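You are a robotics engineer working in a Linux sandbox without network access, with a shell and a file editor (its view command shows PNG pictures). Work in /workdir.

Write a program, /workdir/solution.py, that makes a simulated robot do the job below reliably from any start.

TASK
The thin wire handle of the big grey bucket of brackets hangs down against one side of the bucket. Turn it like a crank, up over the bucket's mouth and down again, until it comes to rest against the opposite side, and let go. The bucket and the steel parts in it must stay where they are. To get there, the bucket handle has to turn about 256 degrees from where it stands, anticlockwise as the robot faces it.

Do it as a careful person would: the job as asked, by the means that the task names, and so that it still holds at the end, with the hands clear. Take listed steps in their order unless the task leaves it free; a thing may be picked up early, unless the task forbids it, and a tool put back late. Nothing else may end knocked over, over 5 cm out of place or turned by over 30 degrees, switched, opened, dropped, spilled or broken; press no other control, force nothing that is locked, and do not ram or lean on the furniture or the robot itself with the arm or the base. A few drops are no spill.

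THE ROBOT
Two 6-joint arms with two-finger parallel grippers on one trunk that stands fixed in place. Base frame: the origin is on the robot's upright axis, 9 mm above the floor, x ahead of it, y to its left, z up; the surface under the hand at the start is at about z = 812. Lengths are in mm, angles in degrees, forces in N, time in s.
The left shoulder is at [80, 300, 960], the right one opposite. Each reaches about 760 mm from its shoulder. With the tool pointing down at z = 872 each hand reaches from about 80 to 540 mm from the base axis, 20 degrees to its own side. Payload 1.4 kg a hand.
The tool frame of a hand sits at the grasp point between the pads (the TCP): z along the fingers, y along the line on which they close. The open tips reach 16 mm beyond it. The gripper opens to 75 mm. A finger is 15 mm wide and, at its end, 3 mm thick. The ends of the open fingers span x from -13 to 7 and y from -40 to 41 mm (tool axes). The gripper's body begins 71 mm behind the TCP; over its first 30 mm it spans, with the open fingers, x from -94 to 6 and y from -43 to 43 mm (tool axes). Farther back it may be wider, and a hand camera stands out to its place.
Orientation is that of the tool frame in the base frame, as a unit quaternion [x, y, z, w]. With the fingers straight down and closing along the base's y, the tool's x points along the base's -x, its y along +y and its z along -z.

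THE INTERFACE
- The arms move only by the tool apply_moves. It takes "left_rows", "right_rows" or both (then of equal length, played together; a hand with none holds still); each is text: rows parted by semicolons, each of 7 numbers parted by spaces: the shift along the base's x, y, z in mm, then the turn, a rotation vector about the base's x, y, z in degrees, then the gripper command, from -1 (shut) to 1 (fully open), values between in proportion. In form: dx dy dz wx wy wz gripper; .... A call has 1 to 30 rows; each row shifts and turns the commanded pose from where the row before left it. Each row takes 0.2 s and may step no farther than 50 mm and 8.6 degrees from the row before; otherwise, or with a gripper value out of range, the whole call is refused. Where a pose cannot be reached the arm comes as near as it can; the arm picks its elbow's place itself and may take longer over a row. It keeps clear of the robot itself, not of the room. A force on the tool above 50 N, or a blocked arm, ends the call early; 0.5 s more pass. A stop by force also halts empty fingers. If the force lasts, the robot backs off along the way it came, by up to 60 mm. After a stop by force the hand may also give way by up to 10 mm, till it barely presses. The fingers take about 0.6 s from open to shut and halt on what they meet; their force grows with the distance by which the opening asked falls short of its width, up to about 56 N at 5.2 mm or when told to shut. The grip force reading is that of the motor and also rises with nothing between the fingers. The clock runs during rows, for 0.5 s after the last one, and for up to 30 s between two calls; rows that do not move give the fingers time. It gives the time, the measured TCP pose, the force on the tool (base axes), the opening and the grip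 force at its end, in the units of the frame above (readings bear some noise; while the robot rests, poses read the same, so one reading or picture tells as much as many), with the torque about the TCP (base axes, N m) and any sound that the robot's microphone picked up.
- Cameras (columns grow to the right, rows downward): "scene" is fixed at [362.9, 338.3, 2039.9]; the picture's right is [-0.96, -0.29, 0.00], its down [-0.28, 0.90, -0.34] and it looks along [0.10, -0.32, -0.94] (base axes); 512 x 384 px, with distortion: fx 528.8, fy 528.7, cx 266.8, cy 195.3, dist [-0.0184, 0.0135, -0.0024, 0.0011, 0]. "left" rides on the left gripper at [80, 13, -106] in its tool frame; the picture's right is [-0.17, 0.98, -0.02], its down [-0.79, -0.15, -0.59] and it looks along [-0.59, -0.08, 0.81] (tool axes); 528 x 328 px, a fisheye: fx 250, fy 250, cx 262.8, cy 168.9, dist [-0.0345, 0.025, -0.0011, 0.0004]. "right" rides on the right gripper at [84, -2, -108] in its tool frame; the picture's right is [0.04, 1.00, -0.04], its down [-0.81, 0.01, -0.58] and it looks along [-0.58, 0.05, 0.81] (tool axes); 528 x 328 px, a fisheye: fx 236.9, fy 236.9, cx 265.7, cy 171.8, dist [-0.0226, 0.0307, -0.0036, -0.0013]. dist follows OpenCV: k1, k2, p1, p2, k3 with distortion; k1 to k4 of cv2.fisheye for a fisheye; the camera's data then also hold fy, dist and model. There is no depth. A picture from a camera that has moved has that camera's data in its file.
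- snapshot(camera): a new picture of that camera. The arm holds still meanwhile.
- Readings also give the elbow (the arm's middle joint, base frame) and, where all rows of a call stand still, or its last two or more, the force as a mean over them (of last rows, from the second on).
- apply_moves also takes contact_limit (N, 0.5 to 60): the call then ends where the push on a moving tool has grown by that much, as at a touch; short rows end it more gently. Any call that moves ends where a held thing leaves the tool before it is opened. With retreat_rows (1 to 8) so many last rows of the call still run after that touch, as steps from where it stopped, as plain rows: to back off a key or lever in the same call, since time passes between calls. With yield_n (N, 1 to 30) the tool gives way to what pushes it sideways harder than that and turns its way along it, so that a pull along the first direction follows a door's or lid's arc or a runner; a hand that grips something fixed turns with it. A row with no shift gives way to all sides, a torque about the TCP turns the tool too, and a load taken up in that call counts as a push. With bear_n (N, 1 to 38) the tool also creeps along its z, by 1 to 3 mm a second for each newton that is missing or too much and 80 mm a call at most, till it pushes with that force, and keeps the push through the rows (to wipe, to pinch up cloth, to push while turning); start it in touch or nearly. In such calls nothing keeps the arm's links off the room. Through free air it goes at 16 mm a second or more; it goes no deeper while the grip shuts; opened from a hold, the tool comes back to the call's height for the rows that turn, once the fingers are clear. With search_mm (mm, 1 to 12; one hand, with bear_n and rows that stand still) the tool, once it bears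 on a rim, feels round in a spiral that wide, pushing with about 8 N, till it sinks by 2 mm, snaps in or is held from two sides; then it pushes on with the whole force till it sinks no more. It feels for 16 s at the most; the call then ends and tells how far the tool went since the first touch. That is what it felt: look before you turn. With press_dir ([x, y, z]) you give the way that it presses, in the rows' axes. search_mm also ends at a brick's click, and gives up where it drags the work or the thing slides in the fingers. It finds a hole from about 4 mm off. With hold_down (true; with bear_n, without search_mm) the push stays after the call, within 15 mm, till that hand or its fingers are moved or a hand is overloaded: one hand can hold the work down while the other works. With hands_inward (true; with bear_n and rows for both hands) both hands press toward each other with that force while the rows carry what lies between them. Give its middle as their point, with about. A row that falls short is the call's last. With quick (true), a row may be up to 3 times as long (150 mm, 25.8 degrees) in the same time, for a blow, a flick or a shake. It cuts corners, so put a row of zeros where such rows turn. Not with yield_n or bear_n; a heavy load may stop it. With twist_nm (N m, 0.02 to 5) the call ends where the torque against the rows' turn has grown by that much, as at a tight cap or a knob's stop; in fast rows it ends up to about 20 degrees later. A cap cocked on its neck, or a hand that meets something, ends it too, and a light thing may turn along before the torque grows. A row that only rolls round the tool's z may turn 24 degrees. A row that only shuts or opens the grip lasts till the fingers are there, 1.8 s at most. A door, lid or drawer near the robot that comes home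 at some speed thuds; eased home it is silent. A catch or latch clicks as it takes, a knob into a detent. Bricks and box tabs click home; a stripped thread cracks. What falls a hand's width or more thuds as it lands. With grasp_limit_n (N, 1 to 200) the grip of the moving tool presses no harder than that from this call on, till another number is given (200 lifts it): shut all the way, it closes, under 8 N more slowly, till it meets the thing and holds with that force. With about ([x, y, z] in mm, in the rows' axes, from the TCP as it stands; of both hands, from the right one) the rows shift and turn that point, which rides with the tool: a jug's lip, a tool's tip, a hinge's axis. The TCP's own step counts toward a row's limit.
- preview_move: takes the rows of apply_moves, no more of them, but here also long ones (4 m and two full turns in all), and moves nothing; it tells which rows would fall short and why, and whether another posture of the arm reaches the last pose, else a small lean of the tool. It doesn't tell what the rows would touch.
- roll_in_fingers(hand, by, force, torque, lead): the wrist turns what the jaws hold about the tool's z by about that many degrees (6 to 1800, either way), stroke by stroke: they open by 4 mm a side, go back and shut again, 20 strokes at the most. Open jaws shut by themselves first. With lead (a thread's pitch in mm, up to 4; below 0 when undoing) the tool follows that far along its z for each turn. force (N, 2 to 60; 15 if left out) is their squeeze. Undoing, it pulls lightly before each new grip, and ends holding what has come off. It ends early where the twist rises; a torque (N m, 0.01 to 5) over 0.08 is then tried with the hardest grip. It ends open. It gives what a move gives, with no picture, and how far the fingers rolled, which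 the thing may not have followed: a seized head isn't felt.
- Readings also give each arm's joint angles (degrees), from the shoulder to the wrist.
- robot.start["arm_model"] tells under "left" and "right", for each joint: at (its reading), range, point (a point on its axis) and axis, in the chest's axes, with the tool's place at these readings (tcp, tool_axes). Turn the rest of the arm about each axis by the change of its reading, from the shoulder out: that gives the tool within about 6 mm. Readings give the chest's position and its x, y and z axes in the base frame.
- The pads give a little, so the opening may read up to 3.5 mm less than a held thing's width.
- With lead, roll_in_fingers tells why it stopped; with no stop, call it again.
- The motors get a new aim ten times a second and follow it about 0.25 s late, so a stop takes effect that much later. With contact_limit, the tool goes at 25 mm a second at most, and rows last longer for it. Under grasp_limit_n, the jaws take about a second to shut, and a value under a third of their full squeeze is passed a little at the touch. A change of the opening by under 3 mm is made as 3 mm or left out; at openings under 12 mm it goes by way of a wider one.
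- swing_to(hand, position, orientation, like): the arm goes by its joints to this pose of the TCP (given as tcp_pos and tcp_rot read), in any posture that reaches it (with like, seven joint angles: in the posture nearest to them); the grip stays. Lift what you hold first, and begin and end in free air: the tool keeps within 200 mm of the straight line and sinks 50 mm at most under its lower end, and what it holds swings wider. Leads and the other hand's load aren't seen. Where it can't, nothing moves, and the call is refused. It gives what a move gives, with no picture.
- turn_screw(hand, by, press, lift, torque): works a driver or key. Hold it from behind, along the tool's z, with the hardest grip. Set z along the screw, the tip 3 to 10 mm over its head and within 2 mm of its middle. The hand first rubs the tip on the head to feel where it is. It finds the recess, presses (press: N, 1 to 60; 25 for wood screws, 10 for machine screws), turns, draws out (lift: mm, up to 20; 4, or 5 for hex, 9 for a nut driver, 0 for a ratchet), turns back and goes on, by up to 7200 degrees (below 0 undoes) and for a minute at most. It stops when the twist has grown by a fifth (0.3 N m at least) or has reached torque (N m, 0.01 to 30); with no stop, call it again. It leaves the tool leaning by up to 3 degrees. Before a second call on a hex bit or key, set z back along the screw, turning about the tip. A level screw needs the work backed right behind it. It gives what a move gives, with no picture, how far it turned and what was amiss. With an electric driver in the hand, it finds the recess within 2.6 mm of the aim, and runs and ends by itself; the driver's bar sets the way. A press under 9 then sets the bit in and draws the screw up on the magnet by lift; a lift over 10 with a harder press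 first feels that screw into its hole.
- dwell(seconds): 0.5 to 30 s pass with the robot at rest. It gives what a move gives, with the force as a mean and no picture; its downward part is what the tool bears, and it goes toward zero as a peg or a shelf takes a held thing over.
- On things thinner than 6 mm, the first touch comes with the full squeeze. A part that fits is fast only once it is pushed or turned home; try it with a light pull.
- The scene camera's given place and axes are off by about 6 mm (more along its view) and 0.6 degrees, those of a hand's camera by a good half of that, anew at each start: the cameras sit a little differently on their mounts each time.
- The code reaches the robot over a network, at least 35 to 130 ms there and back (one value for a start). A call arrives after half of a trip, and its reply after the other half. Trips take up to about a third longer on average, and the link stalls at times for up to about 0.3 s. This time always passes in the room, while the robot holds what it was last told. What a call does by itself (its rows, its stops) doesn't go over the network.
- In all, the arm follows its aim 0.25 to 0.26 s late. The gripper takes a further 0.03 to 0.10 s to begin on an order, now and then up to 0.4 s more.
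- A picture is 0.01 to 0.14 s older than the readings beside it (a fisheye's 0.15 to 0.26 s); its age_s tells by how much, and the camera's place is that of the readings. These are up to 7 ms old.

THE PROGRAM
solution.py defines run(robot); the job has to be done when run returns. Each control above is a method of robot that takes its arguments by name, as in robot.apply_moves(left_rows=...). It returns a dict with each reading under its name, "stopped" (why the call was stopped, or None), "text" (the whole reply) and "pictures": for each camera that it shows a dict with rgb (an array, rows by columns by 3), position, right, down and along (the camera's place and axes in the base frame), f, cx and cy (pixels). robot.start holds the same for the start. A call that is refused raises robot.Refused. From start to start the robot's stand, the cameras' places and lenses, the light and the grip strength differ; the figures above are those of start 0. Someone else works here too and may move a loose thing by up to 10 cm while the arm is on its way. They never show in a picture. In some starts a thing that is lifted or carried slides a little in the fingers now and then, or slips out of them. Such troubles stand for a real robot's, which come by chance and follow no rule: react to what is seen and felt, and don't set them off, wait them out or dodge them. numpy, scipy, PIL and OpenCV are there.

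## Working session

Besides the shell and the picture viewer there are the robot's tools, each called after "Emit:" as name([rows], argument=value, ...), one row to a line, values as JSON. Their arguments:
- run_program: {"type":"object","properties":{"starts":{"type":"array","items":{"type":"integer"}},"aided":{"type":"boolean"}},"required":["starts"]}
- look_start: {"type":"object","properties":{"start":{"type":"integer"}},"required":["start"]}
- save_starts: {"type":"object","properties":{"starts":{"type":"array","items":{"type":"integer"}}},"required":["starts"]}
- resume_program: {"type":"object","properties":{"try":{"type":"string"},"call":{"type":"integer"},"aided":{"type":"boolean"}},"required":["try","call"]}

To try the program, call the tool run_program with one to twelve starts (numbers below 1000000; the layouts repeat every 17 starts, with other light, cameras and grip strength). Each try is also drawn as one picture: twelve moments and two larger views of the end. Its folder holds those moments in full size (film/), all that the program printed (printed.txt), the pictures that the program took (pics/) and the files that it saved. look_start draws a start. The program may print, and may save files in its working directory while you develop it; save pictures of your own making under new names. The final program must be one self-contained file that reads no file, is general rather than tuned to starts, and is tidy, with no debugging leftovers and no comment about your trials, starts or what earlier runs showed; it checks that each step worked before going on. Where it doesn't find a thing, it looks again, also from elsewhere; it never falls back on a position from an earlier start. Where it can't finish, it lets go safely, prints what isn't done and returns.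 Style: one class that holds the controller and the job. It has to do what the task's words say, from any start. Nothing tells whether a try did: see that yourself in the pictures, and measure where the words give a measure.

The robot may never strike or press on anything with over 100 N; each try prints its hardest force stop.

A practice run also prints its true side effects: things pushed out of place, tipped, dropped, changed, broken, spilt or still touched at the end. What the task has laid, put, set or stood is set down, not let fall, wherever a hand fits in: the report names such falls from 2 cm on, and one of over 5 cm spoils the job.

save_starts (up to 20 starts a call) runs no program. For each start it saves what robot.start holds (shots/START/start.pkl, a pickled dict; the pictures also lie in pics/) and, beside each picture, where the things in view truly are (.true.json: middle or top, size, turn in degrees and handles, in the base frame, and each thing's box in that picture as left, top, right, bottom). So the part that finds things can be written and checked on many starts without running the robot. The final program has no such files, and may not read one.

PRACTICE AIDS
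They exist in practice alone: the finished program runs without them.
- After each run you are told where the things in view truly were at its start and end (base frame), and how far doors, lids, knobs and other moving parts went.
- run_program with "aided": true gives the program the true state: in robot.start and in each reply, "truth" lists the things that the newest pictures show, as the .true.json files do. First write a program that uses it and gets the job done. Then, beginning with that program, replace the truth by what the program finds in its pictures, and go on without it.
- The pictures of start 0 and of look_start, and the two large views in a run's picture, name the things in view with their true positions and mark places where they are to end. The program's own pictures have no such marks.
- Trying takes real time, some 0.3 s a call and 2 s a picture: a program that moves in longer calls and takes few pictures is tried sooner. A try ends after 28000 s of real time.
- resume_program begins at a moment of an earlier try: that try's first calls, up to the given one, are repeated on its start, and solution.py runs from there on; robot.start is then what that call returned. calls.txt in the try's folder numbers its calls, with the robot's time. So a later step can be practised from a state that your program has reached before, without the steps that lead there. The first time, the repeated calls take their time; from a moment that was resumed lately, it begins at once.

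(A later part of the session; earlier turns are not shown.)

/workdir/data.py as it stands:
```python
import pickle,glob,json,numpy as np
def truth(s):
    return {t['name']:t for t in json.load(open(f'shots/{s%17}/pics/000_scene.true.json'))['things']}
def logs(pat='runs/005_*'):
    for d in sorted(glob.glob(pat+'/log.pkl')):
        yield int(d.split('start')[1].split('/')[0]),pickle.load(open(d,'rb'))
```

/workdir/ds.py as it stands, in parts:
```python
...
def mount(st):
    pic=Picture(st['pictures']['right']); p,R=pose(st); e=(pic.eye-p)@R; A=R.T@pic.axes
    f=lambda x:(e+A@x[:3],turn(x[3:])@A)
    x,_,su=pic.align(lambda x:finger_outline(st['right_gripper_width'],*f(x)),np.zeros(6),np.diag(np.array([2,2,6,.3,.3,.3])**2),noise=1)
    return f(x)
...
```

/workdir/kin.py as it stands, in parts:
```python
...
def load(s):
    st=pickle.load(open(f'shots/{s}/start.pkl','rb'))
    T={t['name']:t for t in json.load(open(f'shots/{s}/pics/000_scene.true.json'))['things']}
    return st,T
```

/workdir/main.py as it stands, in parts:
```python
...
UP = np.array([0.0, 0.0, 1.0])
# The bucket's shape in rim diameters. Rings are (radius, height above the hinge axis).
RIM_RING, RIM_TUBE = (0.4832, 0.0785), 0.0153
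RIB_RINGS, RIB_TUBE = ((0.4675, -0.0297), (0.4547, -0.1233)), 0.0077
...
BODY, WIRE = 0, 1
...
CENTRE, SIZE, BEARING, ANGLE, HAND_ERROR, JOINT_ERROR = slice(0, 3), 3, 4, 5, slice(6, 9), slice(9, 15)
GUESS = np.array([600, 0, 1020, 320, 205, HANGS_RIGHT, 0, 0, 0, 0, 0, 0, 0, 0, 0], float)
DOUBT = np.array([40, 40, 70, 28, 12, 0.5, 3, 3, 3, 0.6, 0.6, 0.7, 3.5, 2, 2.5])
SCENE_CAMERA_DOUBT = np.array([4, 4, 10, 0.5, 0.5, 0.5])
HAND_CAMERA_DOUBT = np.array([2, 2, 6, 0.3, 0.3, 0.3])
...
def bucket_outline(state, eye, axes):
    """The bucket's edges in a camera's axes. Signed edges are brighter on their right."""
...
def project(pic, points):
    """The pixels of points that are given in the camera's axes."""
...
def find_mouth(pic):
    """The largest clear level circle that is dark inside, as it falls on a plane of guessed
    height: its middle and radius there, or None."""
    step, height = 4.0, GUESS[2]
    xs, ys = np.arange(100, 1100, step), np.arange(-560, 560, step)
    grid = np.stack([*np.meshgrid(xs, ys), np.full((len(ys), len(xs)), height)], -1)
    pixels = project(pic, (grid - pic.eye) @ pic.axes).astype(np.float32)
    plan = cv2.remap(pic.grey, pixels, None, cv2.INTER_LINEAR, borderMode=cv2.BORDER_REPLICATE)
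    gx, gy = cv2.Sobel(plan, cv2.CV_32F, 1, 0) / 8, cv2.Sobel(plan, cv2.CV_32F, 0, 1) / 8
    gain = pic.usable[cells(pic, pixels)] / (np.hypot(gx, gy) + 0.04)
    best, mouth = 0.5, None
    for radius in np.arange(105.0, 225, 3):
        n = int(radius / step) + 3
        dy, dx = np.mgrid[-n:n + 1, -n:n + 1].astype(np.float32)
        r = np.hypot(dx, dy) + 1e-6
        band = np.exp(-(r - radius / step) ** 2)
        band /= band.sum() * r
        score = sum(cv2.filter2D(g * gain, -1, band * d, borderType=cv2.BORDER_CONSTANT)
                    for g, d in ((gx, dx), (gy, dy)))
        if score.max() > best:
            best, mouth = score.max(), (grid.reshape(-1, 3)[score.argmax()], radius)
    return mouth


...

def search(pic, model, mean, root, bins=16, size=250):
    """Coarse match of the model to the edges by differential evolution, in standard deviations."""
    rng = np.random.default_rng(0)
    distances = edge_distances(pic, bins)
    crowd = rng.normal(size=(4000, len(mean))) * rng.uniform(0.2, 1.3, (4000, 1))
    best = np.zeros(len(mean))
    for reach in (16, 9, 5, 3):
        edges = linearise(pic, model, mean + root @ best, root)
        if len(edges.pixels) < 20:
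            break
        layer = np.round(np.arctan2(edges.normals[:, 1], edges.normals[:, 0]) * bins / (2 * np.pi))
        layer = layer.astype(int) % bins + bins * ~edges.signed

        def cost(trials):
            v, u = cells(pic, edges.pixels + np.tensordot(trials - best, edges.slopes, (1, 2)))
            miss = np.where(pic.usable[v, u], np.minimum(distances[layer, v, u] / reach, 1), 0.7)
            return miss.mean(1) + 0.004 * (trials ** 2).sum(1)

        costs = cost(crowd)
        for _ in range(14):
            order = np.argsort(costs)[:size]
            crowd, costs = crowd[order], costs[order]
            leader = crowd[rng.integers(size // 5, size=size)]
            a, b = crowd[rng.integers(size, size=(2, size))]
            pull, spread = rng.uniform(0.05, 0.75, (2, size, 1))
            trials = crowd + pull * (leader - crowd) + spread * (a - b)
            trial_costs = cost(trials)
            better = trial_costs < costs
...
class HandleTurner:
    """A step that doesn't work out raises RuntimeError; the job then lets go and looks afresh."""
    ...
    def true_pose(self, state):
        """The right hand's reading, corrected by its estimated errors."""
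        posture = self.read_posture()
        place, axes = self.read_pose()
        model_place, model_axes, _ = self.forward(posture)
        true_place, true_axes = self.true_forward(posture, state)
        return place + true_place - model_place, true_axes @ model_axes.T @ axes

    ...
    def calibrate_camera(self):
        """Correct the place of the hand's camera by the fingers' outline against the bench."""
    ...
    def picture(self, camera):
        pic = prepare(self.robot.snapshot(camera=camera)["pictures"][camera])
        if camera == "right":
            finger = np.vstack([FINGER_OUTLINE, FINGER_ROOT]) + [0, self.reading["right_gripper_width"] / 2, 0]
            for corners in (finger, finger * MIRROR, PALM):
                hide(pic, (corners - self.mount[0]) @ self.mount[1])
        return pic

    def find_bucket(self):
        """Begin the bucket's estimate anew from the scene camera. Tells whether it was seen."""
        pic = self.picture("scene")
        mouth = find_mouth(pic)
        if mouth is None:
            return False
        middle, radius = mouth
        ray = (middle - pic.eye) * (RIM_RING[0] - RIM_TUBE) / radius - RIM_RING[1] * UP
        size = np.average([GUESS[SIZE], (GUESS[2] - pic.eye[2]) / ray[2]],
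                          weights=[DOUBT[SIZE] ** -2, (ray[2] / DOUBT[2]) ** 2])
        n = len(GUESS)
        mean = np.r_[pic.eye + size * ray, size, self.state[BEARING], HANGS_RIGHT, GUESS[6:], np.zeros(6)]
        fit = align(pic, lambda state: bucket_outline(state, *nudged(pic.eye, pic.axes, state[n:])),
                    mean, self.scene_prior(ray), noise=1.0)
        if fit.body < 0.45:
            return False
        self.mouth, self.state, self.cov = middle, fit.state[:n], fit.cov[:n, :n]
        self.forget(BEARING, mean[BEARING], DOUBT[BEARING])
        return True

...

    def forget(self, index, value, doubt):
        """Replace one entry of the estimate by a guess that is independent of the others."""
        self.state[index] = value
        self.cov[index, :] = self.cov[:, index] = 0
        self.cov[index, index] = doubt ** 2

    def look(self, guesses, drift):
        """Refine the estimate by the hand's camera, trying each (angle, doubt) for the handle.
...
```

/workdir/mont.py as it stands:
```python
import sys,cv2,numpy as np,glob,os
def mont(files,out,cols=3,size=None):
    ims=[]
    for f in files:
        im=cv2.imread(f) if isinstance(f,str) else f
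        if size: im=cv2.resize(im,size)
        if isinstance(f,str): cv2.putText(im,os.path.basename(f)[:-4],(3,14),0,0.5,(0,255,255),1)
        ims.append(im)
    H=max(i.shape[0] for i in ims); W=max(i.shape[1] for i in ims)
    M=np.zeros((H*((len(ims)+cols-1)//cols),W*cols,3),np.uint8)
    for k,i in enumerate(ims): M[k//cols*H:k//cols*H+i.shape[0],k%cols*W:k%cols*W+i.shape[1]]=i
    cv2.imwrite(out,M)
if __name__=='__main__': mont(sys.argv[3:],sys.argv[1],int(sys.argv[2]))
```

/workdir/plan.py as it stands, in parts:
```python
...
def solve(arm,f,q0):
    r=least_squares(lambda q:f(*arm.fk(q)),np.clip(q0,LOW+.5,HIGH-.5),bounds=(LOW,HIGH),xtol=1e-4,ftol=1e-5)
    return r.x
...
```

```bash
cd /workdir && export OMP_NUM_THREADS=1 OPENBLAS_NUM_THREADS=1 && time python t12.py; nproc; python - <<'E'
from data import *
for s in range(17):
    T=truth(s); t=T['bucket handle']; print(s,np.round(t['pivot']),T['bucket']['size'],round(np.degrees(np.arctan2(t['axis'][1],t['axis'][0]))%360,1))
print(T)
E
```

```text
102 fingers 0.97 scene True 0.71 [-10.5   8.1  -8.9  -0.9  -2.3] [28.2 16.9 77.  27.8 12. ]
     survey True ['0.79 0.32', '0.79 0.99'] [-11.5   8.7  -2.5  -3.    3.2] -37.9 [-0.8  0.4 -0.3] 
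     pre True ['0.78 0.78'] [-8.2  4.4 -3.3 -2.6  1.7] -38.1 [-3.7  4.5 -1.1] 
     at True ['0.71 0.74'] [-8.   5.  -4.1 -1.9  1.9] -37.9 [-3.2  3.1 -1.4] [1.3 9.6]
     218 True ['0.65 0.90'] [-7.6  4.9 -2.7 -2.2  1.4] 216.9 [-4.7  2.9 -6.5] [-2.5  7.3]
     back True ['0.58 0.97'] [-7.3  5.1 -2.6 -1.8  1.3] 217.3 [-2.7  1.7 -6.5] 
     end True ['0.77 0.08', '0.77 0.86'] [-7.4  5.1 -2.4 -1.8  1.3] 218.1 [-2.1  0.7 -5.9] 
104 fingers 0.97 scene True 0.80 [-66.4  27.   55.6 -26.8  -6.2] [25.3 11.1 93.  27.1 12. ]
     survey False ['0.39 0.40', '0.21 0.34'] [-66.4  27.   55.6 -26.8  -6.2] -38.0 [0. 0. 0.] 
     pre False ['0.40 0.11'] [-66.4  27.   55.6 -26.8  -6.2] -38.0 [0. 0. 0.] 
     at False ['0.34 0.48'] [-66.4  27.   55.6 -26.8  -6.2] -38.0 [0. 0. 0.] [16.7 33.4]
     218 False ['0.33 0.44'] [-66.4  27.   55.6 -26.8  -6.2] 218.0 [0. 0. 0.] [-64.5 -32.6]
     back False ['0.27 0.45'] [-66.4  27.   55.6 -26.8  -6.2] 218.0 [0. 0. 0.] 
     end False ['0.60 0.00', '0.27 0.39'] [-66.4  27.   55.6 -26.8  -6.2] 218.0 [0. 0. 0.] 
108 fingers 0.97 scene True 0.85 [-55.9  71.1  61.3 -27.1   3.3] [16.6 19.2 92.5 27.2 12. ]
     survey False ['0.38 0.43', '0.24 0.75'] [-55.9  71.1  61.3 -27.1   3.3] -38.0 [0. 0. 0.] 
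     pre False ['0.06 0.14'] [-55.9  71.1  61.3 -27.1   3.3] -38.0 [0. 0. 0.] 
     at False ['0.07 0.15'] [-55.9  71.1  61.3 -27.1   3.3] -38.0 [0. 0. 0.] [21.4 83. ]
     218 False ['0.22 0.38'] [-55.9  71.1  61.3 -27.1   3.3] 218.0 [0. 0. 0.] [-76.8 -42.6]
     back False ['0.24 0.10'] [-55.9  71.1  61.3 -27.1   3.3] 218.0 [0. 0. 0.] 
     end False ['0.20 0.20', '0.35 0.42'] [-55.9  71.1  61.3 -27.1   3.3] 218.0 [0. 0. 0.] 
109 fingers 0.95 scene True 0.83 [-22.1  -2.6  -6.    5.7   3.3] [52.1 55.4 71.9 28.  12. ]
     survey True ['0.76 0.18', '0.75 0.97'] [-6.   7.9  5.4 -0.6  1.8] -37.9 [-1.9 -0.5  2.6] 
     pre True ['0.86 0.94'] [-3.5  2.4  3.3 -0.2  0.7] -38.1 [-2.6  2.4  3.1] 
     at True ['0.70 0.63'] [-4.3  3.1  2.8  0.2  0.9] -38.0 [-2.2  0.7  3. ] [0.3 9.4]
     218 True ['0.82 0.80'] [-4.2  2.8  3.3 -0.2  0.8] 217.5 [-2.9  2.4  1.7] [-1.2  8.8]
     back True ['0.80 0.81'] [-3.9  2.8  3.5 -0.1  0.6] 217.3 [0.4 0.6 2.3] 
     end True ['0.77 0.12', '0.77 0.86'] [-4.1  2.8  3.1  0.   0.7] 218.1 [-1.7 -0.8  2.7] 
110 fingers 0.97 scene True 0.85 [-57.1  20.4  58.  -25.8  -3.6] [20.9 15.  91.  27.4 12. ]
     survey False ['0.75 0.39', '0.44 0.89'] [-57.1  20.4  58.  -25.8  -3.6] -38.0 [0. 0. 0.] 
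     pre True ['0.79 0.85'] [-39.7   1.1  -4.1  -5.1   6.1] -37.9 [-3.7  6.7 -2.6] 
     at True ['0.75 0.77'] [-38.2   1.9  -3.9  -5.    5.9] -37.8 [-5.7  6.3 -2.5] [-4.   6.2]
     218 False ['0.87 0.13'] [-38.2   1.9  -3.9  -5.    5.9] 218.0 [-5.7  6.3 -2.5] [ 15.7 -16.2]
     back False ['0.38 0.73'] [-38.2   1.9  -3.9  -5.    5.9] 218.0 [-5.7  6.3 -2.5] 
     end True ['0.81 0.00', '0.78 0.90'] [-31.6   5.3  -0.   -6.    2.3] 217.4 [-13.8   0.4  -4.7] 
113 fingers 0.95 scene True 0.84 [ 3.6 -8.8  1.4  2.6  1.5] [56.  59.6 83.  28.  12. ]
     survey True ['0.79 0.10', '0.79 0.96'] [12.4 -8.5 -6.2  4.3 -1.4] -38.1 [-0.9 -1.   0.8] 
     pre True ['0.86 0.85'] [ 9.4 -3.2 -2.4  2.5 -0.1] -38.2 [-1.5 -2.5  0.1] 
     at True ['0.69 0.64'] [ 9.1 -2.8 -2.6  2.6 -0.1] -38.2 [-0.4 -4.1  0. ] [0.3 3.4]
     218 True ['0.80 0.68'] [ 9.3 -2.8 -2.7  3.1 -0.2] 213.0 [ 4.  -7.2 -3.9] [-2.3  3.4]
     back True ['0.91 0.95'] [ 9.6 -2.9 -2.7  3.1 -0.4] 217.1 [ 3.8 -9.5 -5.3] 
     end True ['0.73 0.04', '0.73 0.77'] [10.  -3.1 -3.   3.5 -0.6] 218.0 [ 3.7 -9.2 -4.7] 
117 fingers 0.95 scene True 0.81 [-20.6  61.3  69.2 -26.5   4.6] [15.  23.  91.1 26.9 12. ]
     survey True ['0.71 0.13', '0.74 0.80'] [ -6.7  29.5 -23.3   3.3   7.2] -38.2 [-0.5  4.9 -2.4] 
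     pre True ['0.58 0.86'] [ -5.8  26.3 -19.1   2.4   6.1] -37.6 [-3.3  9.7 -4.1] 
     at True ['0.56 0.66'] [ -5.4  25.6 -18.2   2.4   5.6] -37.9 [-4.4 10.5 -4.6] [-1.5 11.5]
     218 True ['0.50 0.55'] [ -4.7  24.  -16.1   1.9   4.4] 215.5 [ -7.7  11.8 -11.6] [-2.9 10.9]
     back True ['0.67 0.62'] [ -4.2  24.2 -16.2   2.5   4.3] 216.7 [ -4.7  11.2 -12.8] 
     end True ['0.67 0.12', '0.67 0.61'] [ -3.8  24.  -15.7   2.7   3.9] 218.0 [ -0.4  13.6 -13.7] 
118 fingers 0.94 scene True 0.85 [-54.5  39.   67.6 -29.3   4.6] [17.7 17.  93.5 27.  12. ]
     survey False ['0.40 0.46', '0.36 0.86'] [-54.5  39.   67.6 -29.3   4.6] -38.0 [0. 0. 0.] 
     pre True ['0.52 0.83'] [-38.3  21.9 -12.6  -5.6  17.4] -37.8 [-1.9  2.5 -0.8] 
     at False ['0.37 0.80'] [-38.3  21.9 -12.6  -5.6  17.4] -38.0 [-1.9  2.5 -0.8] [-8.8 18. ]
     218 False ['0.38 0.09'] [-38.3  21.9 -12.6  -5.6  17.4] 218.0 [-1.9  2.5 -0.8] [ 29.7 -33.4]
     back False ['0.74 0.42'] [-38.3  21.9 -12.6  -5.6  17.4] 218.0 [-1.9  2.5 -0.8] 
     end False ['0.81 0.18', '0.81 0.25'] [-38.3  21.9 -12.6  -5.6  17.4] 218.0 [-1.9  2.5 -0.8] 
1
0 [ 567.   74. 1096.] [345.0, 345.0, 319.0] 207.3
1 [566. -32. 989.] [307.0, 307.0, 283.0] 205.5
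2 [609.   0. 952.] [295.0, 295.0, 272.0] 211.2
3 [ 658.   11. 1059.] [332.0, 332.0, 306.0] 206.1
4 [ 633.  -12. 1060.] [334.0, 334.0, 308.0] 201.2
5 [617. -12. 983.] [308.0, 308.0, 284.0] 206.1
6 [659. -80. 979.] [303.0, 303.0, 280.0] 201.7
7 [ 513.   -5. 1078.] [334.0, 334.0, 308.0] 201.7
8 [582. -27. 964.] [304.0, 304.0, 280.0] 208.6
9 [580.  -8. 977.] [306.0, 306.0, 283.0] 205.5
10 [595. -74. 972.] [302.0, 302.0, 279.0] 204.3
11 [ 523.  -23. 1068.] [334.0, 334.0, 308.0] 203.5
12 [ 595.  -21. 1074.] [333.0, 333.0, 307.0] 200.4
13 [ 588.  -39. 1064.] [331.0, 331.0, 306.0] 201.2
14 [ 608.  -23. 1064.] [330.0, 330.0, 305.0] 200.6
15 [632. -93. 972.] [302.0, 302.0, 279.0] 200.4
16 [642. -88. 958.] [300.0, 300.0, 277.0] 200.4
{'bucket handle': {'name': 'bucket handle', 'centre': [683.0, -195.0, 869.0], 'handles': [[690.0, -214.0, 852.0]], 'moves': 'turns', 'axis': [-0.94, -0.35, 0.0], 'pivot': [642.0, -88.0, 958.0], 'now': -38.0, 'shut_open': [-38.0, 218.0], 'box': [342, 191, 361, 215]}, 'narrow bolt strap': {'name': 'narrow bolt strap', 'centre': [641.0, -149.0, 861.0], 'size': [90.0, 12.0, 69.0], 'yaw': 168.0, 'tilt': 133, 'foot_top_z': [822.0, 901.0], 'box': [305, 139, 333, 183]}, 'wide bolt strap': {'name': 'wide bolt strap', 'centre': [645.0, -82.0, 875.0], 'size': [128.0, 12.0, 50.0], 'yaw': 100.0, 'tilt': 143, 'foot_top_z': [842.0, 908.0], 'box': [260, 143, 318, 188]}, 'rusty bracket': {'name': 'rusty bracket', 'centre': [646.0, -122.0, 726.0], 'size': [146.0, 50.0, 27.0], 'yaw': -170.0, 'tilt': 135, 'foot_top_z': [699.0, 753.0], 'box': [309, 199, 326, 209]}, 'bare bracket': {'name': 'bare bracket', 'centre': [631.0, -89.0, 761.0], 'size': [146.0, 50.0, 27.0], 'yaw': -82.0, 'tilt': 135, 'foot_top_z': [734.0, 789.0], 'box': [260, 188, 271, 204]}, 'bucket': {'name': 'bucket',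 'centre': [642.0, -88.0, 849.0], 'size': [300.0, 300.0, 277.0], 'yaw': 41.0, 'tilt': 0, 'foot_top_z': [711.0, 987.0], 'box': [221, 80, 372, 233]}, 'scaly bracket': {'name': 'scaly bracket', 'centre': [567.0, -564.0, 724.0], 'size': [146.0, 50.0, 27.0], 'yaw': -96.0, 'tilt': 0, 'foot_top_z': [711.0, 738.0], 'box': [452, 149, 512, 178]}}
real	0m29.359s
user	0m27.813s
sys	0m1.388s
```

```bash
cd /workdir && export OMP_NUM_THREADS=1 OPENBLAS_NUM_THREADS=1 && cat > t13.py <<'E'
import main as m, numpy as np, pickle, time,glob,json
from data import *
np.set_printoptions(precision=1,suppress=True,linewidth=170)
fits=[]; al=m.align
def align(pic,model,mean,cov,noise):
    f=al(pic,model,mean,cov,noise); f.mean=mean.copy(); fits.append(f); return f
m.align=align
class R:
    Refused=KeyError
    def snapshot(s,camera): return s.start
for s in list(range(34))+[36,53,70]:
    r=R(); r.start=pickle.load(open(f'shots/{s}/start.pkl','rb')); h=m.HandleTurner(r)
    T={t['name']:t for t in json.load(open(f'shots/{s}/pics/000_scene.true.json'))['things']}; t=T['bucket handle']
    x=np.r_[t['pivot'],T['bucket']['size'][0],np.degrees(np.arctan2(t['axis'][1],t['axis'][0]))%360]
    ok=h.find_bucket(); print(s,x,'eye',np.round(r.start['pictures']['scene']['position']),'mean',fits[-1].mean[:4]-x[:4],'%.2f'%fits[-1].body,fits[-1].state[:5]-x, T['bucket']['foot_top_z'], r.start['right_tcp_pos'][2])
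E
python t13.py
```

```text
0 [ 567.    74.  1096.   345.   207.3] eye [ 363.  338. 2040.] mean [  9.3   5.9 -16.8   1.3] 0.78 [-17.8  35.2   3.7  -9.3  -2.3] [812.0, 1130.0] 884.2
1 [566.  -32.  989.  307.  205.5] eye [ 304.  134. 1978.] mean [ 6.1 -6.7 -7.5 -7.5] 0.81 [-35.2  18.9  37.  -21.3  -0.5] [736.0, 1019.0] 883.9
2 [609.    0.  952.  295.  211.2] eye [ 884.  499. 1666.] mean [ -1.3 -13.6  -6.   -4.4] 0.70 [ 2.3 -0.2  9.9 -6.6 -6.2] [709.0, 981.0] 884.4
3 [ 658.    11.  1059.   332.   206.1] eye [ 364.  188. 2053.] mean [  9.    2.8 -10.2   1.9] 0.76 [-39.4  30.   25.5 -15.8  -1.1] [785.0, 1091.0] 883.8
4 [ 633.   -12.  1060.   334.   201.2] eye [  92.  538. 1763.] mean [ 6.1 -6.3 -0.7 -0.7] 0.77 [ 10.2 -11.5  11.   -2.5   3.8] [784.0, 1092.0] 884.0
5 [617.  -12.  983.  308.  206.1] eye [ 181.  123. 1937.] mean [-9.8  5.8 -2.2 -8. ] 0.75 [ -4.6   6.1  22.6 -10.9  -1.1] [729.0, 1013.0] 884.7
6 [659.  -80.  979.  303.  201.7] eye [ 360.  166. 1966.] mean [ 1.7  4.2  2.3 -3.3] 0.78 [-19.6  21.4   9.8  -9.6   3.3] [729.0, 1008.0] 883.1
7 [ 513.    -5.  1078.   334.   201.7] eye [ 167.  468. 1913.] mean [  5.5  -3.1 -15.4   3.2] 0.76 [7.3 6.2 9.2 0.5 3.3] [802.0, 1110.0] 884.1
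8 [582.  -27.  964.  304.  208.6] eye [  34.  101. 2234.] mean [-10.6   5.3  16.  -11.4] 0.64 [-30.2   8.2  10.1 -13.9  -3.6] [713.0, 994.0] 884.2
9 [580.   -8.  977.  306.  205.5] eye [ 147.  152. 1915.] mean [ 11.9 -11.    3.3  -5.8] 0.68 [-15.   -4.8  14.1 -10.6  -0.5] [725.0, 1007.0] 884.1
10 [595.  -74.  972.  302.  204.3] eye [ 296.  140. 1948.] mean [ 8.4  4.9  1.8 -6.3] 0.79 [-15.4  19.   20.6 -11.9   0.7] [723.0, 1002.0] 884.4
11 [ 523.   -23.  1068.   334.   203.5] eye [   6.  214. 2338.] mean [ 12.9  15.4 -26.1  -0.4] 0.67 [ 19.3  12.  -15.7  -1.2   1.5] [792.0, 1101.0] 884.2
12 [ 595.   -21.  1074.   333.   200.4] eye [ 275.  174. 2045.] mean [ -8.6 -15.1 -25.2   0.7] 0.76 [-12.5  -2.1 -16.9  -1.1   4.6] [799.0, 1107.0] 884.0
13 [ 588.   -39.  1064.   331.   201.2] eye [ 186.  171. 2012.] mean [  8.1 -12.1 -15.5   2.2] 0.73 [-14.4  -4.9 -11.1  -1.6   3.8] [790.0, 1096.0] 884.2
14 [ 608.   -23.  1064.   330.   200.6] eye [ 150.  474. 1861.] mean [  5.    0.2 -17.3   0.5] 0.76 [ 1.4  6.   1.6 -1.   4.4] [792.0, 1096.0] 883.8
15 [632.  -93.  972.  302.  200.4] eye [ 463.  172. 1977.] mean [10.8  0.9  9.5 -2.5] 0.78 [-14.1  38.6  40.4 -16.5   4.6] [723.0, 1002.0] 884.4
16 [642.  -88.  958.  300.  200.4] eye [ 316.   78. 1944.] mean [ -2.1 -12.3  15.8  -4.3] 0.74 [-11.4  -4.5  14.2  -6.4   4.6] [711.0, 987.0] 884.6
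17 [ 567.    74.  1096.   345.   207.3] eye [ 368.  325. 2046.] mean [ 4.4 -7.8 -9.2  4.3] 0.73 [-15.3  17.1   6.9  -3.1  -2.3] [812.0, 1130.0] 884.1
18 [566.  -32.  989.  307.  205.5] eye [ 355.  260. 1951.] mean [ -0.2 -18.6  -0.8  -3.1] 0.76 [-3.1 -9.1 14.4 -4.7 -0.5] [736.0, 1019.0] 884.0
19 [609.    0.  952.  295.  211.2] eye [ 264.  119. 1918.] mean [-7.2  3.3  7.1 -7.5] 0.80 [-26.9  14.   25.3 -11.8  -6.2] [709.0, 981.0] 884.4
20 [ 658.    11.  1059.   332.   206.1] eye [ 209.  112. 2021.] mean [ 11.4 -17.2 -18.   -2. ] 0.71 [ 12.9 -17.7  -5.7  -2.6  -1.1] [785.0, 1091.0] 883.8Traceback (most recent call last):
  File "/workdir/t13.py", line 14, in <module>
    x=np.r_[t['pivot'],T['bucket']['size'][0],np.degrees(np.arctan2(t['axis'][1],t['axis'][0]))%360]
                       ~^^^^^^^^^^
KeyError: 'bucket'
```

```bash
cd /workdir && export OMP_NUM_THREADS=1 OPENBLAS_NUM_THREADS=1 && python - <<'E'
import re
s=open('main.py').read()
a=s.index('    def find_bucket(self):'); b=s.index('    def forget(self')
s=s[:a]+'''    def find_bucket(self):
        """Begin the estimate anew from the scene camera. Tells whether the bucket was seen.
        One picture leaves the bucket free to slide along a ray as it grows; the first guess on
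        that ray has it in its usual proportion to the bench's height."""
        pic = self.picture("scene")
        mouth = find_mouth(pic)
        if mouth is None:
            return False
        self.mouth, radius = mouth
        ray = (self.mouth - pic.eye) * (RIM_RING[0] - RIM_TUBE) / radius - RIM_RING[1] * UP
        size = pic.eye[2] / (GUESS[CENTRE][2] / GUESS[SIZE] - ray[2])
        self.state = np.r_[pic.eye + size * ray, size, self.state[BEARING], GUESS[ANGLE:]]
        self.cov = np.diag(DOUBT ** 2)
        self.cov[:4, :4] += RAY_DOUBT ** 2 * np.outer([*ray, 1], [*ray, 1])
        return True

'''+s[b:]
s=s.replace('DOUBT = np.array([40, 40, 70, 28, 12, 0.5,','DOUBT = np.array([13, 13, 20, 1, 10, 0.5,')
s=s.replace('SCENE_CAMERA_DOUBT = np.array([4, 4, 10, 0.5, 0.5, 0.5])','RAY_DOUBT = 10.0')
s=s.replace('The largest clear level circle','The clearest level circle')
open('main.py','w').write(s)
E
cat > t13.py <<'E'
import main as m, numpy as np, pickle, time,glob,json
from data import *
np.set_printoptions(precision=1,suppress=True,linewidth=170)
class R:
    Refused=KeyError
    def snapshot(s,camera): return s.start
E=[]
for s,st in [(s,pickle.load(open(f'shots/{s}/start.pkl','rb'))) for s in list(range(34))+[36,53,70]]+[(s,L[0]) for s,L in logs()]:
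    r=R(); r.start=st; h=m.HandleTurner(r)
    T=truth(s); t=T['bucket handle']
    x=np.r_[t['pivot'],T['bucket']['size'][0],np.degrees(np.arctan2(t['axis'][1],t['axis'][0]))%360]
    ok=h.find_bucket(); e=h.state[:4]-x[:4]; E.append(np.r_[e,np.sqrt(e@np.linalg.solve(h.cov[:4,:4],e))])
E=np.array(E); print(E.mean(0),E.std(0),np.abs(E).max(0))
E
python t13.py; time python t12.py
```

```text
[ 3.5 -3.4 -9.5 -1.1  1.2] [7.7 9.  6.5 1.8 0.6] [22.2 25.9 25.3  5.1  3.5]Traceback (most recent call last):
  File "/workdir/t12.py", line 16, in <module>
    r.next=E['survey','scene'][2]; ok=h.find_bucket(); print(s,'fingers %.2f'%fits[-2].body,'scene',ok,'%.2f'%fits[-1].body,h.state[:5]-x,np.sqrt(np.diag(h.cov))[:5])
                                                                              ~~~~^^^^
IndexError: list index out of range

real	0m0.778s
user	0m0.679s
sys	0m0.096s
```

```bash
cd /workdir && export OMP_NUM_THREADS=1 OPENBLAS_NUM_THREADS=1 && sed -i 's/(RIM_RING\[0\] - RIM_TUBE) \/ radius/MOUTH_RADIUS \/ radius/; s/^RIM_RING, RIM_TUBE = (0.4832, 0.0785), 0.0153/RIM_RING, RIM_TUBE, MOUTH_RADIUS = (0.4832, 0.0785), 0.0153, 0.463/' main.py && python t13.py && sed -i "s/'fingers %.2f'%fits\[-2\].body,'scene',ok,'%.2f'%fits\[-1\].body,/'fingers %.2f'%fits[-1].body,'scene',ok,/" t12.py && time python t12.py
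```

```text
[ 2.  -2.  -4.5  0.5  1. ] [7.2 8.6 6.5 1.8 0.5] [18.4 21.2 20.4  5.5  2.6]
102 fingers 0.97 scene True [-5.9 -7.9  7.6  1.2 -2.3] [16.5 14.4 33.5 10.  10. ]
     survey True ['0.78 0.29', '0.79 0.99'] [-0.7  3.2 -0.1 -0.3  1.1] -37.9 [-0.5 -0.8  0.4] 
     pre True ['0.78 0.80'] [ 2.2 -0.3 -0.1 -0.9  0.4] -38.1 [-1.4  0.6  0.3] 
     at True ['0.74 0.70'] [ 2.1  1.5 -1.1  0.6  0.7] -37.9 [-0.8 -0.7 -0. ] [ 1.5 10.5]
     218 True ['0.66 0.90'] [ 1.4  0.6  0.2 -0.6  0.5] 217.2 [-1.1  0.2 -3.9] [-2.2  8. ]
     back True ['0.62 0.97'] [2.3 1.  0.4 0.2 0.3] 217.4 [ 1.1 -0.6 -3.9] 
     end True ['0.75 0.05', '0.77 0.88'] [ 1.4  0.7  0.5 -0.4  0.4] 218.1 [ 1.  -2.4 -2.9] 
104 fingers 0.97 scene True [ -7.6   5.4 -10.    0.5  -6.2] [16.6 13.6 38.8 10.  10. ]
     survey True ['0.81 0.39', '0.82 0.97'] [-1.8  5.5 -0.1 -1.3  1.2] -37.9 [-0.6  0.  -0.1] 
     pre True ['0.83 0.84'] [ 0.3  0.8 -1.6 -2.   0.3] -38.0 [-1.1  1.9 -0.3] 
     at True ['0.64 0.65'] [ 1.1  3.6 -2.6  0.6  0.7] -38.0 [-0.2  0.1 -0.7] [-0.8  7.2]
     218 True ['0.66 0.80'] [-1.8  1.2 -2.  -2.4  0.9] 217.8 [-1.   2.9 -2. ] [-1.   8.1]
     back False ['0.81 0.27'] [-1.8  1.2 -2.  -2.4  0.9] 218.0 [-1.   2.9 -2. ] 
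     end True ['0.77 0.00', '0.78 0.83'] [-1.4  1.4 -1.7 -2.2  0.8] 217.8 [ 2.   0.  -1.5] 
108 fingers 0.97 scene True [-6.3 18.5 -6.1  2.2  3.3] [14.6 15.1 38.6 10.  10. ]
     survey True ['0.80 0.30', '0.80 0.92'] [2.5 6.6 0.1 3.5 1.4] -37.9 [-0.6  0.8 -0.3] 
     pre True ['0.83 0.88'] [ 5.4 -1.5 -0.3  3.2 -0.3] -37.9 [-0.3  2.4 -0.3] 
     at True ['0.74 0.54'] [ 6.1  0.8 -0.7  5.   0.1] -38.0 [ 0.5  0.3 -1. ] [2.8 3.8]
     218 True ['0.74 0.75'] [ 3.5 -0.  -0.8  2.9  0.4] 217.5 [ 0.6  2.7 -0. ] [-1.  5.]
     back True ['0.88 1.00'] [ 3.9  0.  -0.7  3.2  0.2] 217.2 [ 1.8  0.3 -0.3] 
     end True ['0.77 0.04', '0.77 0.90'] [ 4.   0.2 -0.8  3.3  0.3] 218.2 [ 0.1 -0.5  0.3] 
109 fingers 0.95 scene True [-18.4  -3.8   4.3   5.5   3.3] [22.5 23.6 32.3 10.  10. ]
     survey True ['0.71 0.33', '0.73 0.97'] [-1.   5.7 -5.4  1.2  1.8] -37.9 [-0.7 -0.1  0.7] 
     pre True ['0.85 0.92'] [ 1.3  1.5 -2.4 -0.   0.7] -38.1 [-1.1  1.7 -0.3] 
     at False ['0.63 0.48'] [ 0.8  2.5 -3.2  0.5  1. ] -38.0 [-0.9  0.8 -0.1] [0.2 7.7]
     218 True ['0.83 0.85'] [ 0.4  1.6 -1.6 -0.2  0.7] 217.3 [-0.5  2.  -2.5] [-1.6  8.4]
     back True ['0.81 0.81'] [ 0.9  1.5 -1.3 -0.   0.5] 217.2 [ 3.   0.1 -2. ] 
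     end True ['0.75 0.11', '0.76 0.87'] [ 0.5  1.7 -1.9  0.1  0.5] 218.1 [ 0.9 -1.4 -2.2] 
110 fingers 0.97 scene True [ -1.3 -10.8  -1.1  -1.9  -3.6] [15.4 14.1 38.2 10.  10. ]
     survey True ['0.74 0.30', '0.75 0.97'] [-0.3 -4.3 -8.5 -2.3  1.1] -38.1 [-0.4 -0.4  0.1] 
     pre True ['0.82 0.79'] [-3.5 -3.6 -6.6 -4.2  1.3] -38.1 [-3.1  0.1 -1.7] 
     at True ['0.69 0.79'] [-2.7 -1.4 -7.3 -2.2  1.5] -38.1 [-2.8 -1.6 -2.5] [-3.8  5.5]
     218 True ['0.81 0.86'] [-2.5 -0.4 -7.6 -0.8  1.1] 214.1 [-1.7 -3.7 -7.6] [-1.8  7.9]
     back True ['0.84 0.91'] [-2.4 -0.1 -7.7 -0.4  1.1] 217.5 [-0.4 -4.3 -8.9] 
     end True ['0.81 0.00', '0.80 0.90'] [-2.1  0.1 -7.8  0.1  0.8] 217.6 [ 1.2 -4.  -9.8] 
113 fingers 0.95 scene True [-3.8 -4.6  2.9  2.   1.5] [23.6 24.7 35.7 10.  10. ]
     survey True ['0.80 0.27', '0.79 0.96'] [10.1 -4.3 -8.1  3.8 -0.6] -38.1 [-0.8 -0.3  0.2] 
     pre True ['0.86 0.85'] [ 8.4 -1.  -4.6  2.4  0.2] -38.1 [-1.8 -0.8 -1.3] 
     at True ['0.70 0.61'] [ 8.  -0.5 -4.8  2.7  0.1] -38.2 [-0.9 -2.2 -1.6] [0.4 3. ]
     218 False ['0.79 0.27'] [ 8.  -0.5 -4.8  2.7  0.1] 218.0 [-0.9 -2.2 -1.6] [14.7 11.4]
     back True ['0.91 0.80'] [ 9.7 -0.3 -4.6  4.1 -0.2] 216.9 [ 2.6 -5.9 -6.1] 
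     end True ['0.71 0.04', '0.71 0.70'] [ 9.9 -0.5 -4.5  4.3 -0.4] 218.0 [ 3.2 -6.4 -5.8] 
117 fingers 0.95 scene True [16.3  2.3  1.   3.3  4.6] [14.3 16.  38.3 10.  10. ]
     survey True ['0.77 0.22', '0.75 0.92'] [  9.8  -1.3 -11.    6.6   0.4] -38.1 [0.7 0.  0. ] 
     pre True ['0.86 0.84'] [ 6.4  3.7 -8.1  4.8  1.7] -38.1 [-0.9 -0.4 -1.3] 
     at True ['0.71 0.81'] [ 7.2  3.9 -7.6  5.7  1.4] -38.2 [-0.6 -1.6 -2. ] [-1.2 11.5]
     218 True ['0.79 0.90'] [ 6.3  3.  -6.7  5.1  1.2] 216.4 [ 1.7 -1.2 -5.5] [-1.8 10.1]
     back True ['0.90 0.92'] [ 7.3  3.3 -6.6  6.   1. ] 217.4 [ 3.6 -2.7 -6.5] 
     end True ['0.55 0.05', '0.60 0.80'] [ 7.5  2.9 -6.4  6.   0.8] 218.0 [ 4.9 -2.5 -7.6] 
118 fingers 0.94 scene True [-4.  -0.8 -6.1 -1.4  4.6] [14.9 14.5 39.2 10.  10. ]
     survey True ['0.74 0.35', '0.73 0.95'] [ -0.1  -0.6 -12.3  -0.3   2.4] -38.1 [-0.2 -0.1  0.1] 
     pre True ['0.85 0.77'] [ 2.  -0.7 -9.1 -0.1  1.7] -38.2 [-1.9 -0.4 -0.4] 
     at True ['0.79 0.79'] [ 4.4 -1.1 -7.9  1.4  1. ] -37.9 [-1.9 -1.9 -1.8] [-6.2  9.9]
     218 False ['0.89 0.11'] [ 4.4 -1.1 -7.9  1.4  1. ] 218.0 [-1.9 -1.9 -1.8] [18.  18.2]
     back True ['0.87 0.93'] [ 5.7 -0.2 -7.6  3.1  0.9] 217.2 [ 2.1 -4.3 -5.2] 
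     end True ['0.77 0.07', '0.74 0.88'] [ 6.5 -0.2 -7.5  3.7  0.7] 218.3 [ 3.4 -3.  -4.4] 
real	0m25.053s
user	0m23.964s
sys	0m1.109s
```

```bash
cd /workdir && export OMP_NUM_THREADS=1 OPENBLAS_NUM_THREADS=1 && python - <<'E'
s=open('main.py').read()
s=s.replace('''        layer = layer.astype(int) % bins + bins * ~edges.signed
''','''        layer = layer.astype(int) % bins + bins * ~edges.signed
        weight = np.where(edges.part == WIRE, 2.5, 1.0)
''')
s=s.replace("return miss.mean(1) + 0.004","return miss @ weight / weight.sum() + 0.004")
open('main.py','w').write(s)
E
cat > t14.py <<'E'
# basin of the survey fit
import main as m, numpy as np, pickle, time, sys
from data import *
np.set_printoptions(precision=1,suppress=True,linewidth=170)
fits=[]; al=m.align
def align(*a,**k):
    f=al(*a,**k); fits.append(f); return f
m.align=align
class R:
    Refused=KeyError
    def snapshot(s,camera): return s.next
rng=np.random.default_rng(1); K=float(sys.argv[1]); good=bad=miss=0
for s,L in logs():
    r=R(); r.start=L[0]; h=m.HandleTurner(r); h.calibrate_camera(); T=truth(s); t=T['bucket handle']
    x=np.r_[t['pivot'],T['bucket']['size'][0],np.degrees(np.arctan2(t['axis'][1],t['axis'][0]))%360]
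    E={(e[0],e[1]):e for e in L[1:]}
    r.next=E['survey','scene'][2]; h.find_bucket(); s0,c0=h.state.copy(),h.cov.copy()
    for k in range(10):
        h.state,h.cov=s0.copy(),c0.copy(); z=rng.normal(size=5)*K; d=np.linalg.cholesky(c0[:5,:5])@z; h.state[:5]=x+d
        e=E['survey','right']; r.next=e[2]; h.reading=e[3]; n=len(fits); ok=h.look([(-38,.5),(218,.5)],2)
        err=h.state[:5]-x
        if not ok: miss+=1
        elif np.abs(err[:3]).max()<25 and abs(err[4])<5 and h.state[5]<0: good+=1; continue
        else: bad+=1
        print(s,ok,'%.1f'%np.linalg.norm(z),d,['%.2f %.2f'%(f.body,f.wire) for f in fits[n:]],err)
print(good,miss,bad)
E
python t14.py 1; python t12.py | grep -v True
```

```text
102 False 3.2 [  0.1  -3.9  34.3  -0.6 -27.1] ['0.49 0.25', '0.79 0.42'] [  0.1  -3.9  34.3  -0.6 -27.1]
104 False 2.3 [ 12.8   0.7 -67.5   8.5   8.8] ['0.34 0.38', '0.29 0.25'] [ 12.8   0.7 -67.5   8.5   8.8]
104 False 1.4 [ 14.5   1.3 -19.6   4.3  10.6] ['0.31 0.30', '0.83 0.29'] [ 14.5   1.3 -19.6   4.3  10.6]
108 False 4.2 [  22.2  -27.6 -124.6   31.7   25.5] ['0.34 0.33', '0.31 0.12'] [  22.2  -27.6 -124.6   31.7   25.5]
76 4 0
     at False ['0.62 0.48'] [ 0.7  2.5 -3.2  0.5  1. ] -38.0 [-0.9  0.8 -0.1] [0.2 7.7]
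```

```bash
cd /workdir && export OMP_NUM_THREADS=1 OPENBLAS_NUM_THREADS=1 && cp main.py main_bak.py && sed -i 's/for reach in (16, 9, 5, 3):/for reach in (16, 11, 7, 4, 3):/; s/bins=16, size=250/bins=16, size=400/; s/for _ in range(14):/for _ in range(20):/' main.py && time python t14.py 1;  python t14.py 1.5
```

```text
102 False 3.2 [  0.1  -3.9  34.3  -0.6 -27.1] ['0.29 0.84', '0.79 0.42'] [  0.1  -3.9  34.3  -0.6 -27.1]
104 False 2.3 [ 12.8   0.7 -67.5   8.5   8.8] ['0.38 0.26', '0.20 0.00'] [ 12.8   0.7 -67.5   8.5   8.8]
108 False 4.2 [  22.2  -27.6 -124.6   31.7   25.5] ['0.30 0.29', '0.31 0.04'] [  22.2  -27.6 -124.6   31.7   25.5]
118 True 3.4 [ 31.7 -30.6 -72.9  26.2 -13.6] ['0.57 0.87'] [ 24.4  -8.6 -15.   10.6  -5.2]
76 3 1
102 False 4.8 [  0.2  -5.8  51.5  -0.8 -40.7] ['0.46 0.25', '0.51 0.37'] [  0.2  -5.8  51.5  -0.8 -40.7]
102 False 4.9 [ 52.3 -35.1 -80.6  43.4   9.7] ['0.32 0.41', '0.64 0.27'] [ 52.3 -35.1 -80.6  43.4   9.7]
104 False 2.5 [ 30.4 -10.4 -79.8  24.9   3.8] ['0.39 0.24', '0.50 0.20'] [ 30.4 -10.4 -79.8  24.9   3.8]
104 False 2.7 [  22.3  -10.2 -102.6   21.8   -6.7] ['0.37 0.72', '0.23 0.39'] [  22.3  -10.2 -102.6   21.8   -6.7]
104 False 3.5 [  19.3    1.1 -101.3   12.7   13.3] ['0.38 0.25', '0.25 0.24'] [  19.3    1.1 -101.3   12.7   13.3]
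104 False 1.7 [ 16.9 -15.3 -26.8  11.3   7. ] ['0.33 0.45', '0.39 0.18'] [ 16.9 -15.3 -26.8  11.3   7. ]
104 False 2.1 [ 21.8   1.9 -29.4   6.4  15.8] ['0.29 0.29', '0.38 0.08'] [ 21.8   1.9 -29.4   6.4  15.8]
108 False 3.8 [   8.4  -21.3 -101.2   35.2   -1.7] ['0.36 0.17', '0.20 0.38'] [   8.4  -21.3 -101.2   35.2   -1.7]
108 False 6.3 [  33.3  -41.4 -186.9   47.5   38.2] ['0.25 0.40', '0.22 0.05'] [  33.3  -41.4 -186.9   47.5   38.2]
109 False 3.3 [ 22.4  67.   56.2 -23.5  -1.9] ['0.47 0.88', '0.39 0.29'] [ 22.4  67.   56.2 -23.5  -1.9]
109 False 2.5 [ -2.4   1.1  -1.7   1.4 -25.1] ['0.37 0.89', '0.75 0.38'] [ -2.4   1.1  -1.7   1.4 -25.1]
110 False 3.7 [  2.2  -4.1   4.9 -12.3  27.2] ['0.76 0.17', '0.76 0.18'] [  2.2  -4.1   4.9 -12.3  27.2]
117 False 3.9 [ -2.5 -31.9 -33.4  -2.2  20.9] ['0.67 0.22', '0.75 0.12'] [ -2.5 -31.9 -33.4  -2.2  20.9]
118 False 3.2 [ -0.1 -35.8  13.    3.7  13.1] ['0.47 0.17', '0.34 0.20'] [ -0.1 -35.8  13.    3.7  13.1]
118 False 3.1 [ 26.7   9.4 -78.5  20.1  11.2] ['0.32 0.91', '0.73 0.36'] [ 26.7   9.4 -78.5  20.1  11.2]
118 False 5.0 [  47.6  -45.9 -109.4   39.3  -20.3] ['0.37 0.68', '0.48 0.46'] [  47.6  -45.9 -109.4   39.3  -20.3]
64 16 0
real	0m51.955s
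user	0m50.330s
sys	0m1.391s
```

```bash
cd /workdir && export OMP_NUM_THREADS=1 OPENBLAS_NUM_THREADS=1 && cat > t15.py <<'E'
import main as m, numpy as np, pickle, time, sys,cv2
from data import *
from mont import mont
np.set_printoptions(precision=1,suppress=True,linewidth=170)
class R:
    Refused=KeyError
    def snapshot(s,camera): return s.next
def over(h,rgb,states,k=2):
    pic=h.picture('right'); im=cv2.resize(np.ascontiguousarray(rgb[...,::-1]),None,fx=k,fy=k)
    for st,col in zip(states,[(0,0,255),(0,255,0)]):
        place,axes=h.true_pose(st); o=m.bucket_outline(st,place+axes@h.mount[0],axes@h.mount[1])
        for p in m.project(pic,o.points)[o.visible]: cv2.circle(im,tuple(int(v) for v in np.round((p+.5)*k-.5)),1,col,-1)
    return im
if __name__=='__main__':
  ims=[]
  for s,L in logs():
    r=R(); r.start=L[0]; h=m.HandleTurner(r); h.calibrate_camera(); T=truth(s); t=T['bucket handle']
    E={(e[0],e[1]):e for e in L[1:]}
    r.next=E['survey','scene'][2]; h.find_bucket(); s0,c0=h.state.copy(),h.cov.copy()
    e=E['survey','right']; r.next=e[2]; h.reading=e[3]; ok=h.look([(-38,.5),(218,.5)],2)
    print(s,h.state[9:])
    if s in(104,118): ims.append(over(h,e[2]['pictures']['right']['rgb'],[s0,h.state]))
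  mont(ims,'m.png',1)
E
python t15.py
```

```text
102 [ 0.  -0.  -0.   1.3  0.3  0.9]
104 [0.1 0.1 0.2 4.  0.6 0.4]
108 [ 0.2  0.1  0.2  5.4  0.4 -0.7]
109 [ 0.1  0.1  0.   2.5 -0.2 -0.2]
110 [ 0.   0.   0.   0.4  2.1 -0.9]
113 [ 0.1 -0.1 -0.1 -1.4  3.9 -4.3]
117 [-0.   0.   0.   0.4  2.  -1.4]
118 [ 0.  -0.  -0.  -0.4  1.7 -2.2]
```

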